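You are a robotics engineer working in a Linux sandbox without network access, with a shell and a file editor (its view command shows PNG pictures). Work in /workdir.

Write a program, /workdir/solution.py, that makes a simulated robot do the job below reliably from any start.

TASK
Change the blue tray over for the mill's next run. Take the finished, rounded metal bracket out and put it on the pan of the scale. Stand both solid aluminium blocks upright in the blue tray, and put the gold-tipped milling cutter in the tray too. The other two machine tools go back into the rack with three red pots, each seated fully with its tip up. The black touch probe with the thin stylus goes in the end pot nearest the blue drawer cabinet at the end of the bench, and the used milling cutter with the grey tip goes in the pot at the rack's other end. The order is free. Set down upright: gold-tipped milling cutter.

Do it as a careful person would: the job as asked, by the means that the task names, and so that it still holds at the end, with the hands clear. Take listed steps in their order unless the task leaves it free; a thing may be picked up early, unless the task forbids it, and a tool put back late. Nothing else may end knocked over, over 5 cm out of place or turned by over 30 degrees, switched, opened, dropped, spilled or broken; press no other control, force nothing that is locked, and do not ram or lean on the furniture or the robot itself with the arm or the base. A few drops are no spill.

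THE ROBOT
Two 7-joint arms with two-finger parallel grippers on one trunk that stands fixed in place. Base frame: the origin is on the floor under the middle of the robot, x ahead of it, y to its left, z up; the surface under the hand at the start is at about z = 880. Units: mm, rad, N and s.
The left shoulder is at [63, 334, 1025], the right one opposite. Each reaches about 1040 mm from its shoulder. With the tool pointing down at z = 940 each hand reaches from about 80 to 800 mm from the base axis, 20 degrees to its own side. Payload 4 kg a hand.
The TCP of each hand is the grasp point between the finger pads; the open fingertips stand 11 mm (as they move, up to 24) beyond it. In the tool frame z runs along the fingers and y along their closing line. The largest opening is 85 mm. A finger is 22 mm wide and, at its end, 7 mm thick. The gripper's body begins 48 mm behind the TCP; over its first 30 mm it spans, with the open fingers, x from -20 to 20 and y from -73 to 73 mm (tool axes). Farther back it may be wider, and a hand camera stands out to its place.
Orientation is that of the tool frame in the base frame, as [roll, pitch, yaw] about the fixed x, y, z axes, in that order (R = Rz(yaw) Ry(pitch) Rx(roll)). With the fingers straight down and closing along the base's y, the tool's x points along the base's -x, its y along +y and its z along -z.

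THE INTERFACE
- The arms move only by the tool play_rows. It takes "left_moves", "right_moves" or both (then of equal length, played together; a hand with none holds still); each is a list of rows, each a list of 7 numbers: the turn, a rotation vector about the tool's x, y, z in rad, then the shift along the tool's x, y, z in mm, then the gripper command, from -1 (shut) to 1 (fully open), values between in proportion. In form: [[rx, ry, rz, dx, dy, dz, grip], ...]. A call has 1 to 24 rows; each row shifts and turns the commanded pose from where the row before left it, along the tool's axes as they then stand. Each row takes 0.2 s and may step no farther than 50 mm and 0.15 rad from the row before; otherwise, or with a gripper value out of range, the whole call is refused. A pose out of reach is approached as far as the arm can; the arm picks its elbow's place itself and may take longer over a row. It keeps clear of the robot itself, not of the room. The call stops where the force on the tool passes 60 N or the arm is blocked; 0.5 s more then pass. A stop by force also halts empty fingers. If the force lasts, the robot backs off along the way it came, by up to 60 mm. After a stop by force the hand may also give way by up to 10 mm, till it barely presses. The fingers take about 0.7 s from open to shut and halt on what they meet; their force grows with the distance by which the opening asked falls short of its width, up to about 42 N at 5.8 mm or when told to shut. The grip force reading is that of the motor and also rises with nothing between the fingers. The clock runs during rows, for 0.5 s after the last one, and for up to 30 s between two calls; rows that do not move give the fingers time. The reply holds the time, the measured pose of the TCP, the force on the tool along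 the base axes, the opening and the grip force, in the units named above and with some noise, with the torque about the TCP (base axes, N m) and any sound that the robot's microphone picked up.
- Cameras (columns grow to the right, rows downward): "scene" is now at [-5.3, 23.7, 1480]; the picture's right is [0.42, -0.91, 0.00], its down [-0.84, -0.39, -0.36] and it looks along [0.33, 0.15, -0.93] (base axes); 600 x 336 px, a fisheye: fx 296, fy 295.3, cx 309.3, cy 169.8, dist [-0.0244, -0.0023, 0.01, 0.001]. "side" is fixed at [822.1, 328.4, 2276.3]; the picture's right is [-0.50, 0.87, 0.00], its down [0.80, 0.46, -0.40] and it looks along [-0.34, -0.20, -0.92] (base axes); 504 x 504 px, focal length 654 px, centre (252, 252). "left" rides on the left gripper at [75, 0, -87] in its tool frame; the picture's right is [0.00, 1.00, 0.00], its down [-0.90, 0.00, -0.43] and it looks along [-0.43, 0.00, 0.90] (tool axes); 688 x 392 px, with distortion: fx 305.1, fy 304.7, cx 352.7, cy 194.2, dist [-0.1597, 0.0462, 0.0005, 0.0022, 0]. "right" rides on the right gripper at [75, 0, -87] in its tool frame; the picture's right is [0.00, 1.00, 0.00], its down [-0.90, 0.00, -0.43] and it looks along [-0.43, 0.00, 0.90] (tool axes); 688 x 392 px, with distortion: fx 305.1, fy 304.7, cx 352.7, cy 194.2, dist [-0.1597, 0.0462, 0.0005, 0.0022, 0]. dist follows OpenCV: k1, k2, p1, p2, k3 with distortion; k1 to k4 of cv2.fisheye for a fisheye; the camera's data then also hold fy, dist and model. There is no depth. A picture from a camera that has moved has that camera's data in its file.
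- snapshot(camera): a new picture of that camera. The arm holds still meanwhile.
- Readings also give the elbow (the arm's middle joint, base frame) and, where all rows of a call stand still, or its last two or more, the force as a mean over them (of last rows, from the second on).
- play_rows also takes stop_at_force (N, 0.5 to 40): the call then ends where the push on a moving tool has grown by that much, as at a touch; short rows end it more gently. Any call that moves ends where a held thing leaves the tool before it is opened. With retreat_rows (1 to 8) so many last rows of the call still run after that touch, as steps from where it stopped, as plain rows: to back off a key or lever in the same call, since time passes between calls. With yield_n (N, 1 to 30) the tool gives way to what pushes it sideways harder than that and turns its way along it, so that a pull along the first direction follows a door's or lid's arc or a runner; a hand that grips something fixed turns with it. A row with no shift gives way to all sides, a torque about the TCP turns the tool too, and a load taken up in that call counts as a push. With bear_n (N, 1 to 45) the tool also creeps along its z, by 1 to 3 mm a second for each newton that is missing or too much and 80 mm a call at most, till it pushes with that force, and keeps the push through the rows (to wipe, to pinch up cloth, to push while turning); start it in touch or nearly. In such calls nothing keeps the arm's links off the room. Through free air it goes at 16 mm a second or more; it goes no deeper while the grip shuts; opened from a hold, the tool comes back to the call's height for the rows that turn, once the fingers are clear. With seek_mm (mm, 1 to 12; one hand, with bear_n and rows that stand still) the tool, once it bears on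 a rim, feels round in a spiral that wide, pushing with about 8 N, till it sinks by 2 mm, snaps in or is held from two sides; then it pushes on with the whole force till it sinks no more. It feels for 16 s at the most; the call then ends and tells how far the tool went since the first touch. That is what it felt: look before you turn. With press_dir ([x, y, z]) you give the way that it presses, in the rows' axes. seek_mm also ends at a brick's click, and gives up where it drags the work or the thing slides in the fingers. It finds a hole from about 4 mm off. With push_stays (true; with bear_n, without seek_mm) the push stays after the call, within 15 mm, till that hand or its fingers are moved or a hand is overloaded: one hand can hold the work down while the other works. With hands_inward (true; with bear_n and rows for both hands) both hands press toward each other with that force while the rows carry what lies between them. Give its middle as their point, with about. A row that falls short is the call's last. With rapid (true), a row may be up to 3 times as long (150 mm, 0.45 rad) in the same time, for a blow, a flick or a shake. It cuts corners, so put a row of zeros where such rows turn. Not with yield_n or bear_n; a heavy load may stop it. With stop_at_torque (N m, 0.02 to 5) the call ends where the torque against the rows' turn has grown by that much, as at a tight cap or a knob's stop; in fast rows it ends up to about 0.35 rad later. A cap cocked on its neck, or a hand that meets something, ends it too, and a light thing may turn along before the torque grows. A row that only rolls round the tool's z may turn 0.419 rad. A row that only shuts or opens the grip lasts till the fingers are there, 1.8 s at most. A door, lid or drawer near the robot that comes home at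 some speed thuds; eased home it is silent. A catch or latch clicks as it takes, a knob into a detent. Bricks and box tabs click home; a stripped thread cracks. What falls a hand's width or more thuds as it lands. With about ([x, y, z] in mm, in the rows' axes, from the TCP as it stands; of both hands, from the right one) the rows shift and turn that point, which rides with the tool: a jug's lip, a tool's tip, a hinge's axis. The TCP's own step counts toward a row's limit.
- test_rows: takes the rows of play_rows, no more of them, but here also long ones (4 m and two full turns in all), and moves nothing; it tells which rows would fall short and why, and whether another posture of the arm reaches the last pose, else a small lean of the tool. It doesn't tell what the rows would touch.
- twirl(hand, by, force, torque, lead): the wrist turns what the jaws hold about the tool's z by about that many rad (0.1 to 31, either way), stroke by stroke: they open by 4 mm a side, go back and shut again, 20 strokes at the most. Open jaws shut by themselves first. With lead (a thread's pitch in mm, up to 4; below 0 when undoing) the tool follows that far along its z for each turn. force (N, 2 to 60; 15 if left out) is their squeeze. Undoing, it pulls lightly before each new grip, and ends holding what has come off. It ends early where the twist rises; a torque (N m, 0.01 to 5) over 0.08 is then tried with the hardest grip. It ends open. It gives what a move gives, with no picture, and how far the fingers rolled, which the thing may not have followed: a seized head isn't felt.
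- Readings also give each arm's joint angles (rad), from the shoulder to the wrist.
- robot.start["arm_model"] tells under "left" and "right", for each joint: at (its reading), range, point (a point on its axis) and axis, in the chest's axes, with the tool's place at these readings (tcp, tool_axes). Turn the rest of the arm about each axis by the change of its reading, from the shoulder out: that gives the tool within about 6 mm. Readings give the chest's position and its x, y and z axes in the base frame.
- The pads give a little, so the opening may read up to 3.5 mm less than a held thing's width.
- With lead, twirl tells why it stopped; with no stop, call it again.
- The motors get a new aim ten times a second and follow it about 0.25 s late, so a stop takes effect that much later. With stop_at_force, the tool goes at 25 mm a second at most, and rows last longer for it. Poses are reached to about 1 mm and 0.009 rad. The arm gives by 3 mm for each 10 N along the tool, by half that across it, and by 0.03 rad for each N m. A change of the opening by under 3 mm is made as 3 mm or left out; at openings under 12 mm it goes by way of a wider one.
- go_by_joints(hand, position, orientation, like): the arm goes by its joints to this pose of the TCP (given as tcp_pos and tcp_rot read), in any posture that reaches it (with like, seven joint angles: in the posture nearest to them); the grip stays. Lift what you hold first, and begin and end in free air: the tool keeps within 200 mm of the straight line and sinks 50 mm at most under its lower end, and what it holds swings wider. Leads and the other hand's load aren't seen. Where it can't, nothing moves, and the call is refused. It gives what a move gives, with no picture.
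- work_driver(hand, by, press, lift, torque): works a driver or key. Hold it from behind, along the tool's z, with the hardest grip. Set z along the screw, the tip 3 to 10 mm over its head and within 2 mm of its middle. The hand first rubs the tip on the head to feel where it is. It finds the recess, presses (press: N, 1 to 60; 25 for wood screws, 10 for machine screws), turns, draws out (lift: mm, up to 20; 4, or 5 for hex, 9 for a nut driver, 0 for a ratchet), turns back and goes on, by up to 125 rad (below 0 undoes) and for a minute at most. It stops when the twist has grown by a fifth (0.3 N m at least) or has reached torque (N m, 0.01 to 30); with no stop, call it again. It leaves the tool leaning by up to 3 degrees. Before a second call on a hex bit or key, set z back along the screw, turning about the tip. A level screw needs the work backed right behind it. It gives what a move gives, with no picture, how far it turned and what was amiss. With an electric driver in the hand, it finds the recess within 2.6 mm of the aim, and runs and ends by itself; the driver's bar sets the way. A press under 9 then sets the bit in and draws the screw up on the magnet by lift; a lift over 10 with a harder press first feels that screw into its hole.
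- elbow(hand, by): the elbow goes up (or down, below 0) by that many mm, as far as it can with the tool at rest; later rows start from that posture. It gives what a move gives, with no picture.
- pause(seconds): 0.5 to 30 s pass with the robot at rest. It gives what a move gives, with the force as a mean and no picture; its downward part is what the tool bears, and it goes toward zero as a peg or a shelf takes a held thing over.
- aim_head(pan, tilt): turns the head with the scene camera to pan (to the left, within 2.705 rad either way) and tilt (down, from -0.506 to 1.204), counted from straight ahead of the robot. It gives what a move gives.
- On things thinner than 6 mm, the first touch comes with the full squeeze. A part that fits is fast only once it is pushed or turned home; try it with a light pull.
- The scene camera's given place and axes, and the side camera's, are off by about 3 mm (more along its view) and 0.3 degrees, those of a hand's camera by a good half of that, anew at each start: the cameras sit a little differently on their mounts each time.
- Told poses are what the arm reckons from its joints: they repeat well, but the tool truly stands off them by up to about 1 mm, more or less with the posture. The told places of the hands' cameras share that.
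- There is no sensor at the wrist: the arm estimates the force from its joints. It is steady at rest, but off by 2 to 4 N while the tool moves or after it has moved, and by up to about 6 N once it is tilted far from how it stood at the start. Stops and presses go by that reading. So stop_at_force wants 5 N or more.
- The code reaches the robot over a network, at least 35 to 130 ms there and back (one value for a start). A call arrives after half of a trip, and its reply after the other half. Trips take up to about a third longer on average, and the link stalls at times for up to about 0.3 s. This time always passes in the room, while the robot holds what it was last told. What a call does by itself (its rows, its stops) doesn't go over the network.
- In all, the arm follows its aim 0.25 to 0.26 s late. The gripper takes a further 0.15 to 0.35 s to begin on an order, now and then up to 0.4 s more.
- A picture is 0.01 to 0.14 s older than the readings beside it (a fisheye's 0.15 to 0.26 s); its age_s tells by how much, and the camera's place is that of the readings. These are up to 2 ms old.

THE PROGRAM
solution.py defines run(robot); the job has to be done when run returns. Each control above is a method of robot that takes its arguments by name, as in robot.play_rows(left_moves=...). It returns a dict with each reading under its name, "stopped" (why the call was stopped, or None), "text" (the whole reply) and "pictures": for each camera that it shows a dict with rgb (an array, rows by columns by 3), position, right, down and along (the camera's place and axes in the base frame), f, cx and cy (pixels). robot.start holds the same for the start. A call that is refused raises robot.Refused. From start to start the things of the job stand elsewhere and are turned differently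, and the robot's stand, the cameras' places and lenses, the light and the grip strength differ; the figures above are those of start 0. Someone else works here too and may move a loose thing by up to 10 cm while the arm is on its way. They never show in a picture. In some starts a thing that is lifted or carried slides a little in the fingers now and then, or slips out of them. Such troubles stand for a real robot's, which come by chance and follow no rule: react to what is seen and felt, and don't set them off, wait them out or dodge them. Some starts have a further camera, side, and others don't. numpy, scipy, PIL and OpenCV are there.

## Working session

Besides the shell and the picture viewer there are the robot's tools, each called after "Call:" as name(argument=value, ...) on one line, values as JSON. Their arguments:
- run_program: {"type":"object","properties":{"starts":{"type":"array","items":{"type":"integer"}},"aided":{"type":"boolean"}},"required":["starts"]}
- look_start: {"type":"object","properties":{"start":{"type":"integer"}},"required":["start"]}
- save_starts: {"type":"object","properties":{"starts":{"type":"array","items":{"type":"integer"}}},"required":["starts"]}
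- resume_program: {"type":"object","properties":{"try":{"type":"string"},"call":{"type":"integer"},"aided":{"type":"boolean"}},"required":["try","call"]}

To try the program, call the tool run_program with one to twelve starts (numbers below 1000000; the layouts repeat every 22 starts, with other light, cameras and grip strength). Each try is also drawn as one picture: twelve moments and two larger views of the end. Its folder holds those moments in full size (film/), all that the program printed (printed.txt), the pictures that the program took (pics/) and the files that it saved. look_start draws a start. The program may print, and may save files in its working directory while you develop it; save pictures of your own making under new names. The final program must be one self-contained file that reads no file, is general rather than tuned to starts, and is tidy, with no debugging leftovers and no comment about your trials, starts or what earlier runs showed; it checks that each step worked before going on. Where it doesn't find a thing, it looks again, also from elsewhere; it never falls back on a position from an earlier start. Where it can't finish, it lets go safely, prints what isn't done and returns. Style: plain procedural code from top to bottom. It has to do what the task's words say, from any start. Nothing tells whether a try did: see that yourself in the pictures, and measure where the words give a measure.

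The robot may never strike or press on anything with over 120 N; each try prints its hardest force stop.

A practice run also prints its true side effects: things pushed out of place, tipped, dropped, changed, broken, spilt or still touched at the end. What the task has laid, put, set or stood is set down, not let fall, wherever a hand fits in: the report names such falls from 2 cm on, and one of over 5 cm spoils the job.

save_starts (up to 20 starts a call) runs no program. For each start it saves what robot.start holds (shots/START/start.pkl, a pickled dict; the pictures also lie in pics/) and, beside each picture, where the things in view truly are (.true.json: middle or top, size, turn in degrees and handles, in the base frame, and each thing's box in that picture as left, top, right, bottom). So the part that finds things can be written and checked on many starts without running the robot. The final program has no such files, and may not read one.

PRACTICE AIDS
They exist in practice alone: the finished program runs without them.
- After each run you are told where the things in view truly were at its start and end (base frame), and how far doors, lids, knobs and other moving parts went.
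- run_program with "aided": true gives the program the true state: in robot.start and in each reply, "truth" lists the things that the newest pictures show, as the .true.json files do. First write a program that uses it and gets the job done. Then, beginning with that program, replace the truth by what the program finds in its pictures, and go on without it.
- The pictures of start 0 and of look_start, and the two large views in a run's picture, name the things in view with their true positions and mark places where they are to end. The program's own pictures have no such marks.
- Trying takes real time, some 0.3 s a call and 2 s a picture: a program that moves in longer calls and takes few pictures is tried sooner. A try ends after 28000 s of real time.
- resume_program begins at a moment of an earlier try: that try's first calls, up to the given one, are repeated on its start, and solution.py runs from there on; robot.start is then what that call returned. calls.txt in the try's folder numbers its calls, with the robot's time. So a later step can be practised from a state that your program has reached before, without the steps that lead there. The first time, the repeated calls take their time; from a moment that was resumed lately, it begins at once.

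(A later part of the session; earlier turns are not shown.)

```bash
cd /workdir/dev; cat p2_plan.py p2b_choose.py
```

```text
# ---------------------------------------------------------------- geometry

def turn_z(angle):
    return Rotation.from_rotvec(np.multiply.outer(angle, UP)).as_matrix()


def wrap(angle, period=2 * np.pi):
    return (angle + period / 2) % period - period / 2


def hand_axes(heading, lean=0.0):
    """Tool axes with the fingers leaning from straight down toward the heading and the camera on that side."""
    return turn_z(heading) @ Rotation.from_rotvec([0, -lean, 0]).as_matrix() @ np.diag([1.0, -1.0, -1.0])


def make_thing(kind, x, y, z, yaw=0.0, tilt=0.0, roll=0.0):
    pose = np.array([x, y, z, yaw, tilt, roll], float)
    return {"kind": kind, "pose": pose, "xy": pose[:2], "z": z, "yaw": yaw, "close": False}


def axes_of(poses):
    return Rotation.from_euler("ZYX", poses[..., 3:]).as_matrix()


def spot_on(thing, x, y=0.0):
    return thing["xy"] + turn_z(thing["yaw"])[:2, :2] @ [x, y]


def solids_of(things):
    """Upright rounded boxes, a row each: x, y, yaw, half length, half width, corner radius, bottom, top."""
    return np.array([(*spot_on(t, x, y), t["yaw"], hx, hy, corner, t["z"] + low, t["z"] + top)
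                     for t in things for x, y, hx, hy, corner, low, top in BULK[t["kind"]]]).reshape(-1, 8)


def clutter_beside(things):
    """Solids that stand for whatever is on the bench to the left and right of the job's things."""
    sideways = np.concatenate([skin(thing)[:, 1] for thing in things])
    left, right = sideways.max() + 20, sideways.min() - 100
    near = [(760, y, 0, 600, 500, 0, BENCH, CLUTTER_TOP) for y in (left + 500, right - 500)]
    far = [(900, y, 0, 460, 500, 0, BENCH, FAR_CLUTTER_TOP) for y in (max(left, 500) + 500, min(right, -500) - 500)]
    return np.array(near + far)


def flat_distance(points, solid):
    x, y, yaw, hx, hy, corner = solid[:6]
    dx, dy = points[..., 0] - x, points[..., 1] - y
    u = np.abs(dx * np.cos(yaw) + dy * np.sin(yaw)) - hx + corner
    v = np.abs(dy * np.cos(yaw) - dx * np.sin(yaw)) - hy + corner
    return np.hypot(np.maximum(u, 0), np.maximum(v, 0)) + np.minimum(np.maximum(u, v), 0) - corner


def distance(points, solids):
    nearest = np.full(points.shape[:-1], 500.0)
    for solid in solids:
        flat = flat_distance(points, solid)
        high = np.maximum(solid[6] - points[..., 2], points[..., 2] - solid[7])
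        gap = np.hypot(np.maximum(flat, 0), np.maximum(high, 0)) + np.minimum(np.maximum(flat, high), 0)
        nearest = np.minimum(nearest, gap)
    return nearest


def skin(thing):
    """Points on the edges of a thing's bulk."""
    points = []
    for x, y, hx, hy, corner, low, top in BULK[thing["kind"]]:
        if corner:
            rim = [(hx * np.cos(a), hx * np.sin(a)) for a in np.arange(8) * np.pi / 4]
        else:
            rim = [(hx * u, hy * v) for u in (-1, -0.5, 0, 0.5, 1) for v in (-1, 1)] + [(hx, 0), (-hx, 0)]
        points += [(*spot_on(thing, x + u, y + v), thing["z"] + z) for u, v in rim for z in (low, top)]
    return np.array(points)


# ---------------------------------------------------------------- arm model

def make_arm(start, hand):
    arm = {key: np.array(start["arm_model"][hand][key], float)
           for key in ("at", "range", "point", "axis", "tcp", "tool_axes")}
    arm["axis"] /= np.linalg.norm(arm["axis"], axis=1, keepdims=True)
    arm["cross"] = np.cross(np.eye(3), arm["axis"][:, None])
    arm["chest"] = np.array(start["chest position"], float)
    points, axes, tcp, tool = (part[0] for part in frames(arm, np.zeros((1, 7))))
    arm.update(shoulder=points[1], lengths=np.diff([*points[1::2, 2], tcp[2]]), signs=np.sign(axes[::2, 2]), rest=tool)
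    return arm


def frames(arm, postures):
    """Joint points, joint axes, TCP and tool axes for each posture."""
    turn, shift = np.tile(np.eye(3), (len(postures), 1, 1)), arm["chest"]
    points, axes = [], []
    for angle, point, axis, cross in zip((postures - arm["at"]).T, arm["point"], arm["axis"], arm["cross"]):
        points.append(turn @ point + shift)
        axes.append(turn @ axis)
        angle = angle[:, None, None]
        turn = turn @ (np.eye(3) + np.sin(angle) * cross + (1 - np.cos(angle)) * (cross @ cross))
        shift = points[-1] - turn @ point
    return np.stack(points, 1), np.stack(axes, 1), turn @ arm["tcp"] + shift, turn @ arm["tool_axes"].T


def settle(arm, postures, places, tools, rounds=2):
    """Least joint motion to the poses, as the arm makes it in rows. Gives the postures and the miss in mm."""
    for done in range(rounds + 1):
        points, axes, tcp, tool = frames(arm, postures)
        error = np.hstack([(places - tcp) / 300, np.cross(tool, tools, axis=1).sum(2) / 2])
        if done == rounds:
            return postures, np.linalg.norm(error, axis=1) * 300
        rates = np.concatenate([np.cross(axes, tcp[:, None] - points) / 300, axes], 2)
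        pull = np.linalg.solve(rates.transpose(0, 2, 1) @ rates + 1e-3 * np.eye(6), error[..., None])
        postures = postures + np.clip((rates @ pull)[..., 0], -0.3, 0.3)


def joint_room(arm, postures):
    """How far the postures keep from the joints' ends and from a stretched elbow."""
    room = np.minimum(postures - arm["range"][:, 0], arm["range"][:, 1] - postures).min(-1)
    return np.minimum(room, postures[..., 3] - 0.3)


def strain(arm, postures, weight):
    """The largest share of its holding torque that any joint needs with that weight in the hand."""
    points, axes, tcp, _ = frames(arm, postures)
    chain = np.concatenate([points, tcp[:, None]], 1)
    torques = np.zeros_like(postures)
    for first, last, share, newtons in LINK_WEIGHTS + [(5, 7, 1.0, weight)]:
        lever = (chain[:, first] + share * (chain[:, last] - chain[:, first]))[:, None] - points
        moment = newtons / 1000 * (lever[..., 0] * axes[..., 1] - lever[..., 1] * axes[..., 0])
        torques[:, :first + 2] += moment[:, :first + 2]
    return (np.abs(torques) / TORQUE_LIMITS).max(1)


def zyz(turns, flip):
    middle = flip * np.arccos(np.clip(turns[:, 2, 2], -1, 1))
    first = np.arctan2(flip * turns[:, 1, 2], flip * turns[:, 0, 2])
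    return first, middle, np.arctan2(flip * turns[:, 2, 1], -flip * turns[:, 2, 0])


def postures_for(arm, places, tools, swivels=(-0.9, -0.6, -0.3, 0.0, 0.3, 0.6, 0.9)):
    """Postures that reach the poses, with the elbow swung from its top place. Gives the pose numbers and postures."""
    number, swivel, flip = (a.ravel() for a in np.meshgrid(np.arange(len(places)), swivels, (1, -1), indexing="ij"))
    upper, fore, hand = arm["lengths"]
    reach = places[number] - hand * tools[number, :, 2] - arm["shoulder"]
    far = np.linalg.norm(reach, axis=1, keepdims=True)
    along = reach / far
    side = np.cross(UP, along)
    side /= np.linalg.norm(side, axis=1, keepdims=True) + 1e-9
    hinge = np.cos(swivel)[:, None] * side + np.sin(swivel)[:, None] * np.cross(along, side)
    rise = np.arccos(np.clip((upper ** 2 + far ** 2 - fore ** 2) / (2 * upper * far), -1, 1))
    bend = np.arccos(np.clip((far[:, 0] ** 2 - upper ** 2 - fore ** 2) / (2 * upper * fore), -1, 1))
    bone = np.cos(rise) * along + np.sin(rise) * np.cross(along, hinge)
    shoulder = np.stack([np.cross(hinge, bone), hinge, bone], 2)
    elbow = shoulder @ Rotation.from_rotvec(np.outer(bend, [0, 1, 0])).as_matrix()
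    wrist = elbow.transpose(0, 2, 1) @ tools[number] @ arm["rest"].T
    postures = np.stack([*zyz(shoulder, flip), bend, *zyz(wrist, 1)], 1)
    postures[:, ::2] *= arm["signs"]
    postures, miss = settle(arm, postures, places[number], tools[number], 5)
    postures = wrap(postures)
    good = (miss < 0.5) & (joint_room(arm, postures) > 0.08)
    return number[good], postures[good]


def finger_balls(opening):
    half, tip = opening / 2, 24 - 13 * (opening / 85) ** 3
    pads = [(x, half + 4, tip - back, 5) for x in (-7, 7) for back in (4, 18, 32)]
    balls = np.array(pads + [(0, half + 12, tip - 48, 17), (0, 0.6 * half + 28, tip - 70, 18)])
    return np.vstack([balls, balls * [1, -1, 1, 1]])


def link_balls(points):
    """Middles and radii of balls that cover the upper arm and the forearm."""
    middles = [points[:, 1] + t * (points[:, 3] - points[:, 1]) for t in np.linspace(0.25, 1, 6)]
    middles += [points[:, 3] + t * (points[:, 5] - points[:, 3]) for t in np.linspace(0.14, 1, 7)]
    return np.stack(middles, 1), np.array([52.0] * 5 + [62.0] + [50.0] * 6 + [56.0])


def carried(tcp, tool, points):
    return tcp[:, None] + points[..., :3] @ tool.transpose(0, 2, 1)


def arm_solids(arm, posture):
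    points, _, tcp, tool = frames(arm, np.array([posture], float))
    links, radii = link_balls(points)
    balls = [*zip(links[0], radii), (arm["shoulder"], 65), (arm["shoulder"] - 90 * UP, 60)]
    balls += [(tcp[0] - back * tool[0, :, 2], radius) for back, radius in ((30, 65), (120, 90), (220, 45))]
    return np.array([(x, y, 0, r, r, r, z - r, z + r) for (x, y, z), r in balls])


def clearance(arm, postures, solids, opening=85.0, target=()):
    """Free space round the arm in each posture. The fingers may touch the target, the rest may come near it."""
    points, _, tcp, tool = frames(arm, postures)
    links, radii = link_balls(points)
    gap = (np.minimum(distance(links, solids), links[..., 2] - BENCH - 60) - radii).min(1)
    body, fingers = carried(tcp, tool, HAND_BALLS), finger_balls(opening)
    gap = np.minimum(gap, (np.minimum(distance(body, solids), distance(body, target) + 25) - HAND_BALLS[:, 3]).min(1))
    return np.minimum(gap, (distance(carried(tcp, tool, fingers), solids) - fingers[:, 3]).min(1) + 6)


# ---------------------------------------------------------------- planning

def sweep(arm, postures, places, tools, shift, turn, steps, solids, opening=85.0, target=(), load=None, weight=0.0):
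    """Follow a straight shift and a turn (a rotation vector). Gives the end postures and the least margin in mm."""
    margin = np.full(len(postures), 100.0)
    for share in np.arange(1, steps + 1) / steps:
        place, tool = places + share * shift, Rotation.from_rotvec(share * turn).as_matrix() @ tools
        postures, miss = settle(arm, postures, place, tool)
        margin = np.minimum(margin, clearance(arm, postures, solids, opening, target))
        margin = np.minimum(margin, np.where(miss < 2, 200 * (joint_room(arm, postures) - 0.04), -100.0))
        spare = 1 - strain(arm, postures, weight)
        margin = np.minimum(margin, np.where(spare > -0.008, LEAST_MARGIN + 200 * spare, -100.0))
        if load is not None:
            margin = np.minimum(margin, distance(carried(place, tool, load), solids).min(1) + 8)
    return postures, margin


def grips_on(thing):
    """Poses of the hand that hold the thing, with the cost of each."""
    headings = np.arange(12) * np.pi / 6 if thing["kind"] in TOOLS else thing["yaw"] + np.array([0, np.pi])
    grips = [([*spot_on(thing, x), thing["z"] + z], hand_axes(heading, lean), cost)
             for lean, x, z, cost in GRIPS[thing["kind"]] for heading in headings]
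    return [np.array(part) for part in zip(*grips)]


def carry_level(thing, route, solids):
    """The lowest height for the thing's foot that passes over all low things beside the route."""
    line = np.vstack([np.linspace(a, b, 20) for a, b in zip(route, route[1:])])
    radius = 32 if thing["kind"] in TOOLS else 74
    tops = [s[7] for s in solids if s[7] < CLUTTER_TOP and flat_distance(line, s).min() < radius + 20]
    return max(tops + [BENCH]) + HEADROOM


def routes_to(thing, goal, solids):
    """Ways to the goal, a row each: corner x, y, goal x, y, carrying height, goal z, turn about the vertical, cost."""
    middle, ahead = (thing["xy"] + goal["xy"]) / 2, goal["xy"] - thing["xy"]
    aside = np.array([-ahead[1], ahead[0]]) / max(np.linalg.norm(ahead), 1)
    turns = wrap(goal["yaw"] - thing["yaw"], goal["period"]) + goal["period"] * np.arange(-8, 9)
    routes = []
    for bow in (0, -110, 110):
        corner = middle + bow * aside
        level = max(carry_level(thing, [thing["xy"], corner, goal["xy"]], solids), goal["z"] + HEADROOM)
        cost = goal["cost"] + abs(bow) / 30 + (level - BENCH) / 40
        routes += [(*corner, *goal["xy"], level, goal["z"], turn, cost + 1.5 * abs(turn))
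                   for turn in turns if abs(turn) < 3.3]
    return routes


def carry_margins(arm, postures, places, tools, ways, turns, thing, solids, least):
    """End posture and least margin of each carry: up, over by two legs with half the turn in each, down, away."""
    margins, alive, ends = np.full(len(postures), 30.0), np.arange(len(postures)), postures.copy()
    loads = (skin(thing) - places[:, None]) @ tools
    for leg, steps in enumerate((3, 10, 10, 3, 3)):
        across = leg in (1, 2)
        turn, opening = turns[alive] / 2 * across, min(WIDTH[thing["kind"]] + RELEASE * (leg > 2), 85)
        ends[alive], margin = sweep(arm, ends[alive], places, tools, ways[alive, leg] - places, np.outer(turn, UP),
                                    steps, solids, opening, load=loads[alive] if across else None,
                                    weight=WEIGHT[thing["kind"]] * (leg < 4))
        margins[alive] = np.minimum(margins[alive], margin)
        good = margin > least
        if not good.any():
            break
        alive, tools = alive[good], (turn_z(turn) @ tools)[good]
        places = ways[alive, leg]
    return ends, margins


def best_carry(arm, postures, places, tools, costs, thing, goals, solids, least=LEAST_MARGIN):
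    """Try the routes from each gripping posture, the cheapest first. Gives the best one, or None."""
    routes = np.array([route for goal in goals for route in routes_to(thing, goal, solids)])
    number, route = (a.ravel() for a in np.meshgrid(np.arange(len(postures)), np.arange(len(routes)), indexing="ij"))
    route, place, tool = routes[route], places[number], tools[number]
    feet = [np.c_[np.tile(thing["xy"], (len(route), 1)), route[:, 4]],
            route[:, [0, 1, 4]], route[:, [2, 3, 4]], route[:, [2, 3, 5]]]
    turns = [turn_z(share * route[:, 6]) for share in (0, 0.5, 1, 1)]
    offset = (place - thing["pose"][:3])[..., None]
    ways = np.stack([foot + (turn @ offset)[..., 0] for foot, turn in zip(feet, turns)], 1)
    pointing = np.stack([(turn @ tool)[..., 2] for turn in turns], 1)
    span = np.linalg.norm(ways - arm["lengths"][2] * pointing - arm["shoulder"], axis=2)
    ways = np.concatenate([ways, ways[:, 3:] - STANDOFF * pointing[:, 3:]], 1)
    cost = costs[number] + route[:, 7]
    order = np.flatnonzero((span.max(1) < arm["lengths"][:2].sum() - 10) & (span.min(1) > 245))
    order, best = order[np.argsort(cost[order])], None
    for first in range(0, min(len(order), 12000), 400):
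        some = order[first:first + 400]
        if best and (best["merit"] > 30 - cost[some[0]] or first >= 4000):
            break
        ends, margins = carry_margins(arm, postures[number[some]], place[some], tool[some], ways[some],
                                      route[some, 6], thing, solids, least)
        for i, end, margin in zip(some, ends, margins):
            if margin > least and (not best or margin - cost[i] > best["merit"]):
                best = {"number": number[i], "route": route[i], "end": end, "merit": margin - cost[i]}
    return best


def plan_transfer(arm, thing, goals, solids):
    """The best way for one arm to take the thing to one of the goals, or None."""
    places, tools, costs = grips_on(thing)
    back = STANDOFF * tools[:, :, 2]
    grip, above = postures_for(arm, places - back, tools)
    if not len(grip):
        return None
    holding, margin = sweep(arm, above, (places - back)[grip], tools[grip], back[grip], np.zeros(3), 4, solids,
                            target=solids_of([thing]))
    good = margin > LEAST_MARGIN
    if not good.any():
        return None
    grip, above, holding = grip[good], above[good], holding[good]
    costs = costs[grip] + np.maximum(30 - margin[good], 0) + np.abs(above[:, [2, 4]]).sum(1)
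    carry = best_carry(arm, holding, places[grip], tools[grip], costs, thing, goals, solids)
    return carry and dict(carry, grip=grip[carry["number"]], start=above[carry["number"]])


def joint_paths_margin(arm, paths, solids, opening, steps=14):
    """The least clearance of each path; a path is a row of postures with straight joint motion between them."""
    shares = (np.arange(1, steps + 1) / steps)[:, None]
    samples = paths[:, :-1, None] + shares * np.diff(paths, axis=1)[:, :, None]
    samples = samples.reshape(-1, 7)
    height = frames(arm, samples)[2][:, 2] - (BENCH + 110)
    return np.minimum(clearance(arm, samples, solids, opening), height).reshape(len(paths), -1).min(1)


def plan_joint_path(arm, start, end, solids):
    """Postures that lead the open, empty hand from start to end with room to spare, or None."""
    wanted = min(45.0, *(clearance(arm, np.array([start, end]), solids) - 2))
    direct = np.array([[start, end]])
    if joint_paths_margin(arm, direct, solids, 85.0, 40)[0] >= wanted:
        return direct[0]
    random, best = np.random.default_rng(0), (min(LEAST_MARGIN, wanted), None)
    for shares in ([0.5], [0.3, 0.7], [0.15, 0.5, 0.85]):
        vias = start + np.outer(shares, end - start) + random.normal(size=(300, len(shares), 7)) * VIA_SPREAD
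        vias[..., 3] -= 0.2
        vias[..., 5] += 0.2
        vias = np.clip(vias, arm["range"][:, 0] + 0.1, arm["range"][:, 1] - 0.1)
        paths = np.concatenate([np.tile(start, (300, 1, 1)), vias, np.tile(end, (300, 1, 1))], 1)
        margins = np.minimum(joint_paths_margin(arm, paths, solids, 85.0), wanted)
        pick = np.argmax(margins - 2 * np.abs(np.diff(paths, axis=1))[..., :6].sum((1, 2)))
        if margins[pick] >= best[0]:
            best = (margins[pick], paths[pick])
        if best[0] >= wanted - 5 and best[1] is not None:
            break
    return best[1]


# ---------------------------------------------------------------- choosing what to move, and where

def obstacles(hand, without=None):
    other = HANDS[hand == "left"]
    things = [thing for name, thing in world.items() if name != without]
    return np.vstack([solids_of(things), HEAD_MAST, clutter_beside(world.values()),
                      arm_solids(arms[other], posture_of(other))])


def local_to(host, points):
    return (points[..., :2] - host["xy"]) @ turn_z(host["yaw"])[:2, :2]


def is_home(name):
    if name not in world or abs(world[name]["pose"][4]) > 0.2:
        return False
    thing = world[name]
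    host, z, spots = HOMES[thing["kind"]]
    if host not in world or abs(thing["z"] - z) > 7:
        return False
    if host == "rack":
        return np.linalg.norm(local_to(world[host], thing["xy"]) - spots[0][:2]) < 12
    return bool((np.abs(local_to(world[host], skin(thing))) < (PAN_HALF if host == "scale" else TRAY_HALF)).all())


def has_room(name, goal):
    """Whether the thing would keep clear of the other loose things at the goal."""
    there = make_thing(world[name]["kind"], *goal["xy"], goal["z"], goal["yaw"])
    others = [world[other] for other in ORDER if other in world and other != name]
    return all(min(distance(skin(there), solids_of([other])).min(),
                   distance(skin(other), solids_of([there])).min()) > 8 for other in others)


def home_goals(name):
    kind = world[name]["kind"]
    host, z, spots = HOMES[kind]
    if host not in world:
        return []
    goals = [{"xy": spot_on(world[host], u, v), "z": z, "yaw": world[host]["yaw"] + np.pi / 2, "cost": cost,
              "period": np.pi if kind == "block" else np.pi / 6} for u, v, cost in spots]
    if kind == "block" and not any(is_home(block) for block in BLOCKS):
        for goal in goals:
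            goal["cost"] += 10 * (goal["xy"][1] > world[host]["xy"][1])
    return [goal for goal in goals if has_room(name, goal)]


def bench_goals(name):
    """Free spots on the bench among rack, tray and scale, well apart, those that both arms reach best first."""
    kind, hosts = world[name]["kind"], np.array([world[host]["xy"] for host in world if host not in ORDER])
    low, high = hosts.min(0), hosts.max(0)
    spots = np.mgrid[low[0]:high[0] + 50:15, low[1] - 100:high[1] + 50:15].reshape(2, -1).T
    solids = solids_of([thing for other, thing in world.items() if other != name])
    half = np.max([part[2:4] for part in BULK[kind]], 0)
    footprint, options, goals = np.mgrid[-1:1:9j, -1:1:5j].reshape(2, -1).T * half, [], []
    for yaw in [0.0] if kind in TOOLS else np.arange(4) * np.pi / 4:
        covered = spots[:, None] + footprint @ turn_z(yaw)[:2, :2].T
        room = np.min([flat_distance(covered, solid).min(1) for solid in solids], 0)
        free = (room > 12) & (support_at(spots) == BENCH) & (covered[..., 0].min(1) > low[0] - 55)
        costs = np.linalg.norm(spots - [400, 0], axis=1) / 25 + np.maximum(45 - room, 0) / 3
        options += [{"xy": xy, "z": BENCH, "yaw": yaw, "period": np.pi / 6 if kind in TOOLS else np.pi, "cost": cost}
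                    for xy, cost in zip(spots[free], costs[free])]
    for option in sorted(options, key=lambda option: option["cost"]):
        if all(goal["yaw"] != option["yaw"] or np.linalg.norm(goal["xy"] - option["xy"]) > 60 for goal in goals):
            goals.append(option)
    return goals[:20]


def best_transfer(name, thing, goals):
    """The best way for either arm to take the thing to one of the goals, or None."""
    plans = {hand: plan_transfer(arms[hand], thing, goals, obstacles(hand, name)) for hand in HANDS}
    plans = [dict(plan, name=name, hand=hand) for hand, plan in plans.items() if plan]
    return max(plans, key=lambda plan: plan["merit"], default=None)


def best_relay(name):
    """A transfer to a spot on the bench from which the thing can be taken home, or None."""
    thing, homes, relays = world[name], home_goals(name), []
    for goal in bench_goals(name):
        onward = best_transfer(name, make_thing(thing["kind"], *goal["xy"], BENCH, goal["yaw"]), homes)
        first = onward and best_transfer(name, thing, [dict(goal, cost=0)])
        if first:
            relays.append(dict(first, merit=min(first["merit"], onward["merit"]) - 12))
        if len(relays) == 3:
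            break
    return max(relays, key=lambda plan: plan["merit"], default=None)


def choose_transfer(names):
    """The first of the things that can go home with room to spare, or else the best of the other ways."""
    plans = []
    for way in (lambda name: best_transfer(name, world[name], home_goals(name)), best_relay):
        for name in names:
            plan = way(name) if home_goals(name) else None
            plans += [plan] if plan else []
            if plan and plan["merit"] > FAIR_MERIT:
                return plan
    return max(plans, key=lambda plan: plan["merit"], default=None)


def support_at(xy):
    """The height at which a thing would stand at each of these places."""
    z = np.full(xy.shape[:-1], BENCH)
    if "scale" in world:
        z[(np.abs(local_to(world["scale"], xy)) < PAN_HALF).all(-1)] = PAN
    if "tray" in world:
        z[(np.abs(local_to(world["tray"], xy)) < TRAY_HALF).all(-1)] = TRAY_FLOOR
    if "rack" in world:
        z[(np.abs(local_to(world["rack"], xy)) < (POT_PITCH + 30, 30)).all(-1)] = POT_FLOOR
    return z


def stood(thing):
    return make_thing(thing["kind"], *thing["xy"], support_at(thing["xy"][None])[0], thing["yaw"])
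```

```bash
cd /workdir/dev; cat p3a_looks.py p3b_see.py
```

```text
# ---------------------------------------------------------------- what the things look like

EDGE, GREY, BLUE, RED, GOLD, DARK, STEEL_BLUE = 0, 2, 3, 4, 5, 6, 7


def marks(points, look, weight, tangents=UP, normals=0.0):
    """Marks on a thing, a row each: point, edge direction, normal if it shows only as an outline, look, weight."""
    rows = np.zeros((len(points), 11))
    rows[:, :3], rows[:, 3:6], rows[:, 6:9], rows[:, 9], rows[:, 10] = points, tangents, normals, look, weight
    rows[:, 10] /= len(points)
    return rows


def lines(corners, weight, count=6):
    """Edges that join the corners."""
    corners, shares = np.array(corners, float), (np.arange(count)[:, None] + 0.5) / count
    sides = np.diff(corners, axis=0)
    points = corners[:-1, None] + shares * sides[:, None]
    return marks(points.reshape(-1, 3), EDGE, weight, np.repeat(sides, count, 0))


def frame(hx, hy, z, weight, count=6, x=0.0):
    return lines([(x + u * hx, v * hy, z) for u, v in ((1, 1), (-1, 1), (-1, -1), (1, -1), (1, 1))], weight, count)


def sheet(xs, ys, zs, look, weight):
    return marks(list(product(xs, ys, zs)), look, weight)


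def spokes(count):
    return turn_z(np.arange(count) * 2 * np.pi / count)[..., 0]


def ring(radius, z, look, weight, count=24, x=0.0):
    return marks(radius * spokes(count) + [x, 0, z], look, weight, np.cross(UP, spokes(count)))


def flank(radius, low, top, weight):
    """The outline of an upright cylinder."""
    normals, heights = np.tile(spokes(24), (4, 1)), np.repeat(np.linspace(low, top, 4), 24)
    return marks(radius * normals + np.outer(heights, UP), EDGE, 12 * weight, UP, normals)


def curve(middle, out, weight):
    """An edge that bends round the middle, through the points that lie so far out from it."""
    return marks(middle + out, EDGE, weight, np.cross(np.cross(out[0], out[1]), out))


HOLDER_LOOKS = [ring(20, 95, EDGE, 1.5, 32), ring(31.5, 53, EDGE, 2, 32), ring(31.5, 32, EDGE, 0.3),
                flank(21, 66, 90, 0.3), ring(26.5, 57, GREY, 0.9, 12)]
CUTTER_LOOKS = HOLDER_LOOKS + [ring(6.5, 142, EDGE, 0.6, 16), flank(7, 102, 136, 1.3), ring(14, 95, GREY, 0.7, 12),
                               ring(14, 95, DARK, -0.4, 12)]
LOOKS = {kind: np.vstack(parts) for kind, parts in {
    "gold": CUTTER_LOOKS + [sheet([0], [0], (106, 118, 130, 141), GOLD, 1.2), sheet([0], [0], (106, 141), DARK, -0.5)],
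    "used": CUTTER_LOOKS + [sheet([0], [0], (104, 112, 126, 141), GOLD, -1), sheet([0], [0], (106, 120), DARK, 0.5)],
    "probe": HOLDER_LOOKS + [ring(16, 120, EDGE, 1.5), flank(16, 99, 116, 1.5), ring(16, 96, EDGE, 0.5),
                             ring(16, 107, DARK, 1.2, 8), ring(10, 120, DARK, 0.3, 8), ring(26, 118, DARK, -0.3, 12),
                             ring(3, 153, EDGE, 0.4, 8)],
    "block": [frame(64.5, 34.5, 100, 4.8, 8), frame(65, 35, 0, 1.3),
              *(lines([(x, y, 0), (x, y, 100)], 0.3, 4) for x in (-65, 65) for y in (-35, 35)),
              sheet((-55, -20, 20, 55), (-26, 0, 26), [100], GREY, 1.6),
              sheet((-40, 0, 40), (-46, 46), [100], GREY, -0.5), sheet((-76, 76), (-20, 20), [100], GREY, -0.6)],
    "bracket": [frame(63.5, 33.5, 22, 2.6, 8),
                *(curve((x, 0, 22), 30 * spokes(24)[2:11, [2, 0, 1]], 0.6) for x in (-60, 60)),
                *(curve((41, y, 78), 7 * spokes(10)[:, [0, 2, 1]], 0.7) for y in (-8, 8)),
                *(lines([(-40.5, y, 52), (27, y, 89)], 0.7, 8) for y in (-8, 8)),
                *(lines([(27, y, 89), (34, y, 96), (48, y, 96), (59, y, 84)], 0.2, 2) for y in (-8, 8)),
                lines([(-40.5, -8, 52), (-40.5, 8, 52)], 0.2, 3), lines([(27, -8, 89), (27, 8, 89)], 0.5, 3),
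                sheet((-50, -20, 10, 40), (-13, 13), [49], GREY, 2),
                marks([(-25, 0, 60), (-5, 0, 71), (15, 0, 82), (41, 0, 97)], GREY, 0.7)],
    "tray": [frame(154.5, 104.5, 60, 2.4, 10), frame(147, 96.5, 60, 1.8, 10), frame(144, 93, 6, 1.2),
             sheet((-150.5, 150.5), (-80, -27, 27, 80), [60], BLUE, 1),
             sheet((-130, -65, 0, 65, 130), (-100.5, 100.5), [60], BLUE, 1.5),
             sheet((-175, 175), (-80, 0, 80), [0], BLUE, -0.6), sheet((-110, 0, 110), (-125, 125), [0], BLUE, -1.5)],
    "rack": [frame(189.5, 49.5, 10, 2.4, 8),
             *(ring(radius, z, look, weight, x=x) for x in (-POT_PITCH, 0, POT_PITCH) for radius, z, look, weight
               in ((36.5, 45, EDGE, 0.5), (24.5, 45, EDGE, 0.8), (30.5, 45, RED, 0.9), (36.5, 28, RED, 0.3)))],
    "scale": [frame(113, 154, 104.5, 6, 10), frame(18, 88, 419, 1, x=-140),
              lines([(-160, 88, 412), (-160, 88, 318), (-160, -88, 318), (-160, -88, 412)], 0.8),
              sheet((-95, 0, 95), (-135, -45, 45, 135), [105], GREY, 1.5),
              sheet([-160], (-65, 0, 65), (335, 395), GREY, 0.6), sheet((-80, 0, 80), [-200], [0], GREY, -0.3)],
}.items()}


# ---------------------------------------------------------------- fitting things to a picture

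def soft(values, edge, width):
    return np.clip((values - edge) / width, -1, 1)


def make_view(picture):
    """The camera's data with maps of the picture: two for the direction of edges, then one for each colour."""
    axes = np.array([picture["right"], picture["down"], picture["along"]], float).T
    view = dict(picture, axes=axes, close=picture.get("model") != "fisheye", maps={})
    smooth = cv2.GaussianBlur(picture["rgb"].astype(np.float32), (0, 0), 0.7)
    across, down = (cv2.Sobel(np.log(smooth + 40), -1, dx, 1 - dx) / 8 for dx in (1, 0))
    xx, yy, xy = (across ** 2).sum(2), (down ** 2).sum(2), (across * down).sum(2)
    strength = cv2.dilate(xx + yy, np.ones((5, 5))) + 0.03 ** 2
    red, green, blue = np.moveaxis(np.log(smooth + 8), 2, 0)
    view["maps"][0] = np.dstack([
        (xx - yy) / strength, 2 * xy / strength, soft(-np.abs(red - blue), -0.24, 0.08), soft(blue - red, 0.35, 0.1),
        soft(red - green, 0.55, 0.1), soft(green - blue, 0.32, 0.2), soft(-smooth.max(2), -70, 20),
        np.minimum(np.minimum(soft(blue - red, 0.55, 0.1), soft(green - red, 0.28, 0.05)), soft(blue, 3.95, 0.1)),
    ]).astype(np.float32)
    return view


def blurred_maps(view, pixels):
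    """The maps blurred by about so many pixels, with the edges kept at their strength."""
    level = int(np.clip(np.round(np.log2(pixels) + 1), 0, 4))
    if level not in view["maps"]:
        sigma = 2.0 ** (level - 1)
        view["maps"][level] = cv2.GaussianBlur(view["maps"][0], (0, 0), sigma)
        view["maps"][level][..., :2] *= np.hypot(1, sigma)
    return view["maps"][level]


def project(view, points):
    """Columns and rows of the points in the picture; far outside it for those that the lens does not take in."""
    x, y, z = np.moveaxis((points - view["position"]) @ view["axes"], -1, 0).astype(np.float32)
    ahead = np.maximum(z, 1)
    x, y, k = x / ahead, y / ahead, view["dist"]
    square = x * x + y * y + 1e-12
    if not view["close"]:
        angle = np.arctan(np.sqrt(square))
        scale = np.polyval(np.float32([*k[3::-1], 1]), angle * angle) * angle / np.sqrt(square)
        x, y = x * scale, y * scale
    else:
        scale = np.where(square < 3.5, np.polyval(np.float32([k[4], k[1], k[0], 1]), np.minimum(square, 3.5)), 10)
        x, y = (x * scale + 2 * k[2] * x * y + k[3] * (square + 2 * x * x),
                y * scale + 2 * k[3] * x * y + k[2] * (square + 2 * y * y))
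    return np.where(z > 1, view["f"] * x + view["cx"], -100), view["fy"] * y + view["cy"]


def hidden(points, eye, solids):
    """Whether the line from each point to the eye passes through one of the solids."""
    x, y, yaw, hx, hy, corner, low, top = solids.T
    turns, half = turn_z(yaw), np.c_[hx, hy, (top - low) / 2][:, None] - 0.8
    start = (points - np.c_[x, y, (low + top) / 2][:, None]) @ turns
    way = (eye - points) @ turns + 1e-9
    near, far = (-half - start) / way, (half - start) / way
    enter, leave = np.maximum(np.minimum(near, far).max(2), 0), np.minimum(np.maximum(near, far).min(2), 1)
    nearest = np.clip(-(start * way)[..., :2].sum(2) / (way ** 2)[..., :2].sum(2), enter, leave)
    off_axis = np.linalg.norm((start + nearest[..., None] * way)[..., :2], axis=2)
    return ((enter < leave) & ((corner < hx)[:, None] | (off_axis < half[..., 0]))).any(0)


def expected_marks(view, kind, pose, blockers):
    """The marks that show at that pose, their weights for each map, and their share of all that face the camera."""
    rows, axes = LOOKS[kind], axes_of(pose)
    eye = (view["position"] - pose[:3]) @ axes
    sight = eye - rows[:, :3]
    rows = rows[np.abs((sight * rows[:, 6:9]).sum(1)) < np.sin(np.pi / 24) * np.linalg.norm(sight[:, :2], axis=1)]
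    on_axis = ~rows[:, :2].any(1)
    rows = rows[on_axis | ~hidden(rows[:, :3], eye, solids_of([make_thing(kind, 0, 0, 0)]))]
    points, facing = rows[:, :3] @ axes.T + pose[:3], np.abs(rows[:, 10]).sum()
    column, row = project(view, points)
    ahead = project(view, points + rows[:, 3:6] @ axes.T / np.linalg.norm(rows[:, 3:6], axis=1, keepdims=True))
    double = 2 * np.arctan2(ahead[0] - column, row - ahead[1])
    weights = np.eye(8)[rows[:, 9].astype(int)]
    weights[:, :2] = weights[:, :1] * np.c_[np.cos(double), np.sin(double)]
    height, width = view["rgb"].shape[:2]
    shows = (column > 2) & (column < width - 3) & (row > 2) & (row < height - 3)
    shows &= ~hidden(points, view["position"], blockers)
    seen = np.abs(rows[shows, 10]).sum()
    return rows[shows, :3], (weights * rows[:, 10:])[shows] / (0.75 * seen + 0.25 * facing), seen / facing


def agreement(view, kind, poses, blockers, coarseness):
    """How well the picture shows the thing at each of the poses, which lie near each other, and the share in view."""
    middle = poses.mean(0)
    points, weights, share = expected_marks(view, kind, middle, blockers)
    if not len(points):
        return np.full(len(poses), -1.0), 0.0
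    column, row = project(view, points @ axes_of(poses).transpose(0, 2, 1) + poses[:, None, :3])
    far = np.linalg.norm(points.mean(0) + middle[:3] - view["position"])
    maps = blurred_maps(view, 0.5 * coarseness * view["f"] / far + 0.01)
    values = cv2.remap(maps, column.astype(np.float32), row.astype(np.float32), cv2.INTER_LINEAR)
    return values.reshape(len(poses), -1) @ weights.ravel().astype(np.float32), share


def refine(view, kind, pose, steps, blockers, coarseness):
    """Improve the pose by ever smaller multiples of the steps. Gives the thing, with its score and share in view."""
    moves = np.array(list(product((0, -1, 1), repeat=len(steps)))) @ steps
    for size in (0.7, 0.5, 0.5, 0.3, 0.3, 0.2, 0.12, 0.12, 0.06, 0.03):
        poses = pose + size * moves
        pose = poses[np.argmax(agreement(view, kind, poses, blockers, size * coarseness)[0])]
    score, share = agreement(view, kind, pose[None], blockers, 0)
    return dict(make_thing(kind, *pose), score=score[0], share=share, close=view["close"])


def best_fit(view, kind, groups, steps, blockers, coarseness, tries):
    """Refine the best poses of the most promising groups, and give the best of them."""
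    scores = [agreement(view, kind, poses, blockers, coarseness)[0] for poses in groups]
    order = np.argsort([-score.max() for score in scores])[:tries]
    fits = [refine(view, kind, groups[i][scores[i].argmax()], steps, blockers, coarseness) for i in order]
    return max(fits, key=lambda fit: fit["score"], default={"kind": kind, "score": -1.0, "share": 0.0})


def blockers_of(view, name):
    """Everything but that thing which may hide a part of it."""
    solids = [solids_of([thing for other, thing in world.items() if other != name])]
    for hand in HANDS:
        place, tool = pose_of(hand)
        balls = np.vstack([HAND_BALLS, finger_balls(now[hand + "_gripper_width"])])
        links, radii = link_balls(frames(arms[hand], posture_of(hand)[None])[0])
        balls = np.vstack([np.c_[balls[:, :3] @ tool.T + place, balls[:, 3]], np.c_[links[0], radii]])
        balls = balls[np.linalg.norm(balls[:, :3] - view["position"], axis=1) > balls[:, 3] + 25]
        solids.append([(x, y, 0, r, r, r, z - 0.8 * r, z + 0.8 * r) for x, y, z, r in balls])
    return np.vstack(solids)


def kind_of(name):
    return "block" if name in BLOCKS else name


def search(view, name, middle, reach, yaw, turn, avoid=()):
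    """The best fit of the standing thing, within reach of the middle and turned by up to turn from yaw."""
    kind = kind_of(name)
    step, size = SEARCH_STEP[kind] * (0.7 if view["close"] else 1), np.hypot(*BULK[kind][0][2:4])
    count = 0 if kind in TOOLS else np.ceil(turn * size / step / 1.6)
    yaws = yaw + np.arange(-count, count + 1) * turn / max(count, 1)
    across, along = np.ceil(np.broadcast_to(reach, 2) / step)
    cells = np.mgrid[-across:across + 1, -along:along + 1].reshape(2, -1).T
    taken = [world[other]["xy"] for other in ORDER if other in world and other != name and name in ORDER]
    for xy, radius in [*product(taken, [55]), *product(avoid, [25])]:
        cells = cells[np.linalg.norm(middle + step * cells - xy, axis=1) > radius]
    spots = middle + step * cells
    feet = np.c_[spots, support_at(spots) if name in ORDER else np.full(len(spots), BENCH)]
    tiles = (cells + 6) // 12 @ [1, 100] + 1e4 * feet[:, 2]
    groups = [np.c_[feet[tiles == tile], np.tile([yaw, 0, 0], ((tiles == tile).sum(), 1))]
              for tile in np.unique(tiles) for yaw in yaws]
    steps = step * np.diag([1, 1, 1, 1 / size, 0, 0])[[0, 1] if kind in TOOLS else [0, 1, 3]]
    return best_fit(view, kind, groups, steps, blockers_of(view, name), step, 8)


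def search_round(view, name, reach, turn):
    return search(view, name, world[name]["xy"], reach, world[name]["yaw"], turn)


def believed(fit, allowance=0.0):
    return fit["score"] > SURE[fit["kind"]] - allowance
```

```bash
cd /workdir/dev; cat p4_move.py p3c_find.py
```

```text
# ---------------------------------------------------------------- moving

def command(control, **arguments):
    now.update(control(**arguments))
    return now["stopped"]


def pose_of(hand):
    return np.array(now[hand + "_tcp_pos"], float), Rotation.from_euler("xyz", now[hand + "_tcp_rot"]).as_matrix()


def posture_of(hand):
    return np.array(now[hand + "_joint angles"], float)


def glide(robot, hand, place, tool=None, step=30.0, **stops):
    """Go straight to the pose, easing in and out. Gives the reason if the move was stopped."""
    start, axes = pose_of(hand)
    shift = place - start
    turn = np.zeros(3) if tool is None else Rotation.from_matrix(axes.T @ tool).as_rotvec()
    length = max(np.linalg.norm(shift) / step, np.linalg.norm(turn) / 0.12, 1.0)
    calls = int(np.ceil(length / 20))
    count = int(np.ceil(length / calls)) + (0 if stops or length < 1.5 else 2)
    weights = np.minimum(np.minimum(np.arange(1, count + 1), np.arange(count, 0, -1)), 1 if stops else 3)
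    weights = weights / weights.sum() / calls
    for _ in range(calls):
        rows = []
        for weight in weights:
            rows.append([*(weight * turn).tolist(), *(weight * shift @ axes).tolist(), grip_order[hand]])
            axes = axes @ Rotation.from_rotvec(weight * turn).as_matrix()
        if command(robot.play_rows, **{hand + "_moves": rows}, **stops):
            return now["stopped"]
    return None


def set_opening(robot, hand, opening):
    grip_order[hand] = float(np.clip(opening / 42.5 - 1, -1, 1))
    command(robot.play_rows, **{hand + "_moves": [[0, 0, 0, 0, 0, 0, grip_order[hand]]] * 3})
    return now[hand + "_gripper_width"]


def go_by_joints(robot, hand, end, solids):
    """Take the empty hand to the posture on a clear path, in pieces short enough to stay near a straight line."""
    arm = arms[hand]
    path = plan_joint_path(arm, posture_of(hand), end, solids)
    if path is None:
        return False
    for a, b in zip(path, path[1:]):
        pieces = int(np.ceil(np.abs(b - a)[:6].max() / 0.7))
        postures = np.linspace(a, b, max(pieces, 1) + 1)[1:]
        for posture, place, tool in zip(postures, *frames(arm, postures)[2:]):
            try:
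                if command(robot.go_by_joints, hand=hand, position=place.tolist(), like=posture.tolist(),
                           orientation=Rotation.from_matrix(tool).as_euler("xyz").tolist()):
                    return False
            except robot.Refused as refusal:
                print("A move was refused:", refusal)
                return False
    return True


def rest_posture(hand):
    side = 1 if hand == "left" else -1
    return postures_for(arms[hand], np.array([[110.0, side * 600, 1230]]), hand_axes(side * 1.4)[None], (0,))[1][0]


def park(robot):
    """Take each hand to its side of the robot, out of the head camera's view of the bench."""
    for hand in HANDS:
        if np.abs(posture_of(hand) - rest_posture(hand)).max() > 0.1:
            go_by_joints(robot, hand, rest_posture(hand), obstacles(hand))


# ---------------------------------------------------------------- finding things

def look(robot, camera):
    command(robot.snapshot, camera=camera)
    record(camera)  # DEV
    return make_view(now["pictures"][camera])


def discover(view, name):
    """Search the whole bench for the thing, and enter it in the world if it is there."""
    (middle, reach), yaw, turn = WORKSPACE, 0.0, 0.6 if name == "scale" else np.pi / 2
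    if name in ORDER and {"scale", "tray", "rack"} <= set(world):
        hosts = np.array([world[host]["xy"] for host in ("scale", "tray", "rack")])
        low, high = hosts.min(0) - [80, 330], hosts.max(0) + [380, 180]
        middle, reach = (low + high) / 2, (high - low) / 2
    if name == "bracket":
        if name in world or "tray" not in world:
            return False
        middle, reach, turn = world["tray"]["xy"], STRAY, np.pi
    if name == "rack":
        if "cabinet" not in landmarks:
            return False
        yaw = np.arctan2(*(middle - landmarks["cabinet"])[::-1])
    fit = search(view, name, middle, reach, yaw, turn, [] if view["close"] else ruled_out[name])
    note('discover', name, fit)  # DEV
    if believed(fit):
        world[name] = fit
    return believed(fit)


def relocate(view, name, reach=STRAY):
    """Bring the entry of a known thing up to date. False if the picture does not bear it out."""
    if name not in world:
        return False
    known = world[name]
    near = far = search_round(view, name, 10, 0.06)
    if reach and (view["close"] or not believed(near, -0.08)):
        far = search_round(view, name, reach, np.pi if name == "bracket" and not view["close"] else 0.8)
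    note('near', name, near); far is near or note('far', name, far)  # DEV
    if believed(far) and far["score"] > near["score"] + (0.03 if view["close"] else 0.12):
        world[name] = far
    elif not believed(near, 0.12 if view["close"] else 0.08):
        return not view["close"] and known["close"] and near["share"] < 0.35
    elif view["close"] or np.linalg.norm(near["xy"] - known["xy"]) > (25 if name == "bracket" else 14):
        world[name] = near
    return True


def look_closely(robot, hand, name, reach=STRAY):
    """Measure the thing with a hand's camera, and the tray too if that shows well."""
    view = look(robot, hand)
    if "tray" in world and name != "tray":
        tray = search_round(view, "tray", 10, 0.06)
        if believed(tray) and tray["share"] > 0.6:
            note('also', 'tray', tray)  # DEV
            world["tray"] = tray
    found = relocate(view, name, reach)
    world[name] = dict(world[name], doubted=not found)
    return found


def look_at_load(robot, hand, name):
    """Measure how a held tool has slid and tilted in the fingers."""
    view, (ahead, aside, _) = look(robot, hand), turn_z(world[name]["yaw"]).T
    steps = np.array([[*3 * ahead, 0, 0, 0], [*1.5 * aside, 0, 0, 0], [*3 * UP, 0, 0, 0], [*-3 * ahead, 0, 0.03, 0]])
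    groups = [world[name]["pose"] + np.array(list(product(range(-2, 3), (-1, 0, 1), (z, z + 1), range(-3, 4)))) @ steps
              for z in range(-8, 3, 2)]
    fit = best_fit(view, name, groups, steps, blockers_of(view, name), 3, 3)
    note('load', name, fit)  # DEV
    if believed(fit, 0.08):
        world[name] = make_thing(name, *fit["pose"])


def hover_over(robot, xy):
    """Take a hand to where its camera looks down on that place. Gives the hand, or None if neither gets there."""
    for hand in HANDS if xy[1] > 0 else HANDS[::-1]:
        arm, solids = arms[hand], obstacles(hand)
        heading = np.arctan2(*(xy - arm["shoulder"][:2])[::-1])
        tools = np.array([hand_axes(heading + turn, lean) for lean in (0.44, 0.1, 0.8, 1.1) for turn in (0, -0.8, 0.8)])
        numbers, postures = postures_for(arm, np.r_[xy, BENCH + 60] - tools @ FOCUS, tools, (0, -0.4, 0.4))
        if len(postures):
            room = np.minimum(clearance(arm, postures, solids), 1000 * (1 - strain(arm, postures, 0.0)))
            pick = np.argmax(np.minimum(room, 45) - numbers - 3 * np.abs(postures[:, [2, 4]]).sum(1))
            if room[pick] > 20 and go_by_joints(robot, hand, postures[pick], solids):
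                return hand
    return None


def find_scale(robot):
    """Find the one tall thing near the arms before they move."""
    fits = []
    for pan in (0.6, -0.6, 0.9, 0.2):
        command(robot.aim_head, pan=pan, tilt=0.9)
        fits.append(search(look(robot, "scene"), "scale", *WORKSPACE, 0.0, 0.6))
        note('first', 'scale', fits[-1])  # DEV
        if believed(fits[-1]):
            break
    world["scale"] = max(fits, key=lambda fit: fit["score"])


def find_cabinet(robot):
    """Turn each parked hand outward and look for the cabinet's blue beyond the bench's ends."""
    spots = np.mgrid[-200:1400:15, 1200:2400:15, BENCH:BENCH + 1].reshape(3, -1).T
    for bend in (1.25, 0.95, 1.5):
        sightings = []
        for hand, side in zip(HANDS, (1, -1)):
            if go_by_joints(robot, hand, rest_posture(hand) - bend * np.eye(7)[5], obstacles(hand)):
                view, beyond = look(robot, hand), spots * [1, side, 1]
                column, row = (part[None].astype(np.float32) for part in project(view, beyond))
                blue = cv2.remap(view["maps"][0], column, row, cv2.INTER_NEAREST)[0, :, STEEL_BLUE]
                sightings.append(beyond[blue > 0, :2])
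        sightings.sort(key=len)
        log('cabinet', [(len(s), s.mean(0) if len(s) else 0) for s in sightings])  # DEV
        if sightings and len(sightings[-1]) > 100 + 2 * sum(map(len, sightings[:-1])):
            landmarks["cabinet"] = sightings[-1].mean(0)
            return


def needs_closer_look(name):
    """Whether the entry is in doubt, or rests on the head's camera though it is faint, counts as done or is the tray."""
    thing = world[name]
    if thing.get("doubted") or thing["close"] or name in FIXTURES:
        return thing.get("doubted")
    return name == "tray" or is_home(name) or not believed(thing, -0.04)


def survey(robot):
    """Bring the world up to date with the head's camera, and with a hand's for whatever that leaves in doubt."""
    park(robot)
    view = look(robot, "scene")
    for name in NAMES:
        if not (relocate(view, name) or discover(view, name)) and name in world and name not in FIXTURES:
            world[name] = dict(world[name], doubted=True)
    for name in [name for name in NAMES if name in world and needs_closer_look(name)]:
        log('   !! closer look', name)  # DEV
        hand = hover_over(robot, world[name]["xy"])
        if hand and not look_closely(robot, hand, name):
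            ruled_out[name].append(world.pop(name)["xy"])
        park(robot)
    for xy in LOOKOUTS:
        missing = [name for name in NAMES if name not in world and name not in given_up]
        missing and log('   !! missing', missing)  # DEV
        hand = missing and hover_over(robot, xy)
        if hand:
            view = look(robot, hand)
            for name in missing:
                discover(view, name)
            park(robot)
    given_up.update(set(NAMES) - set(world))
```

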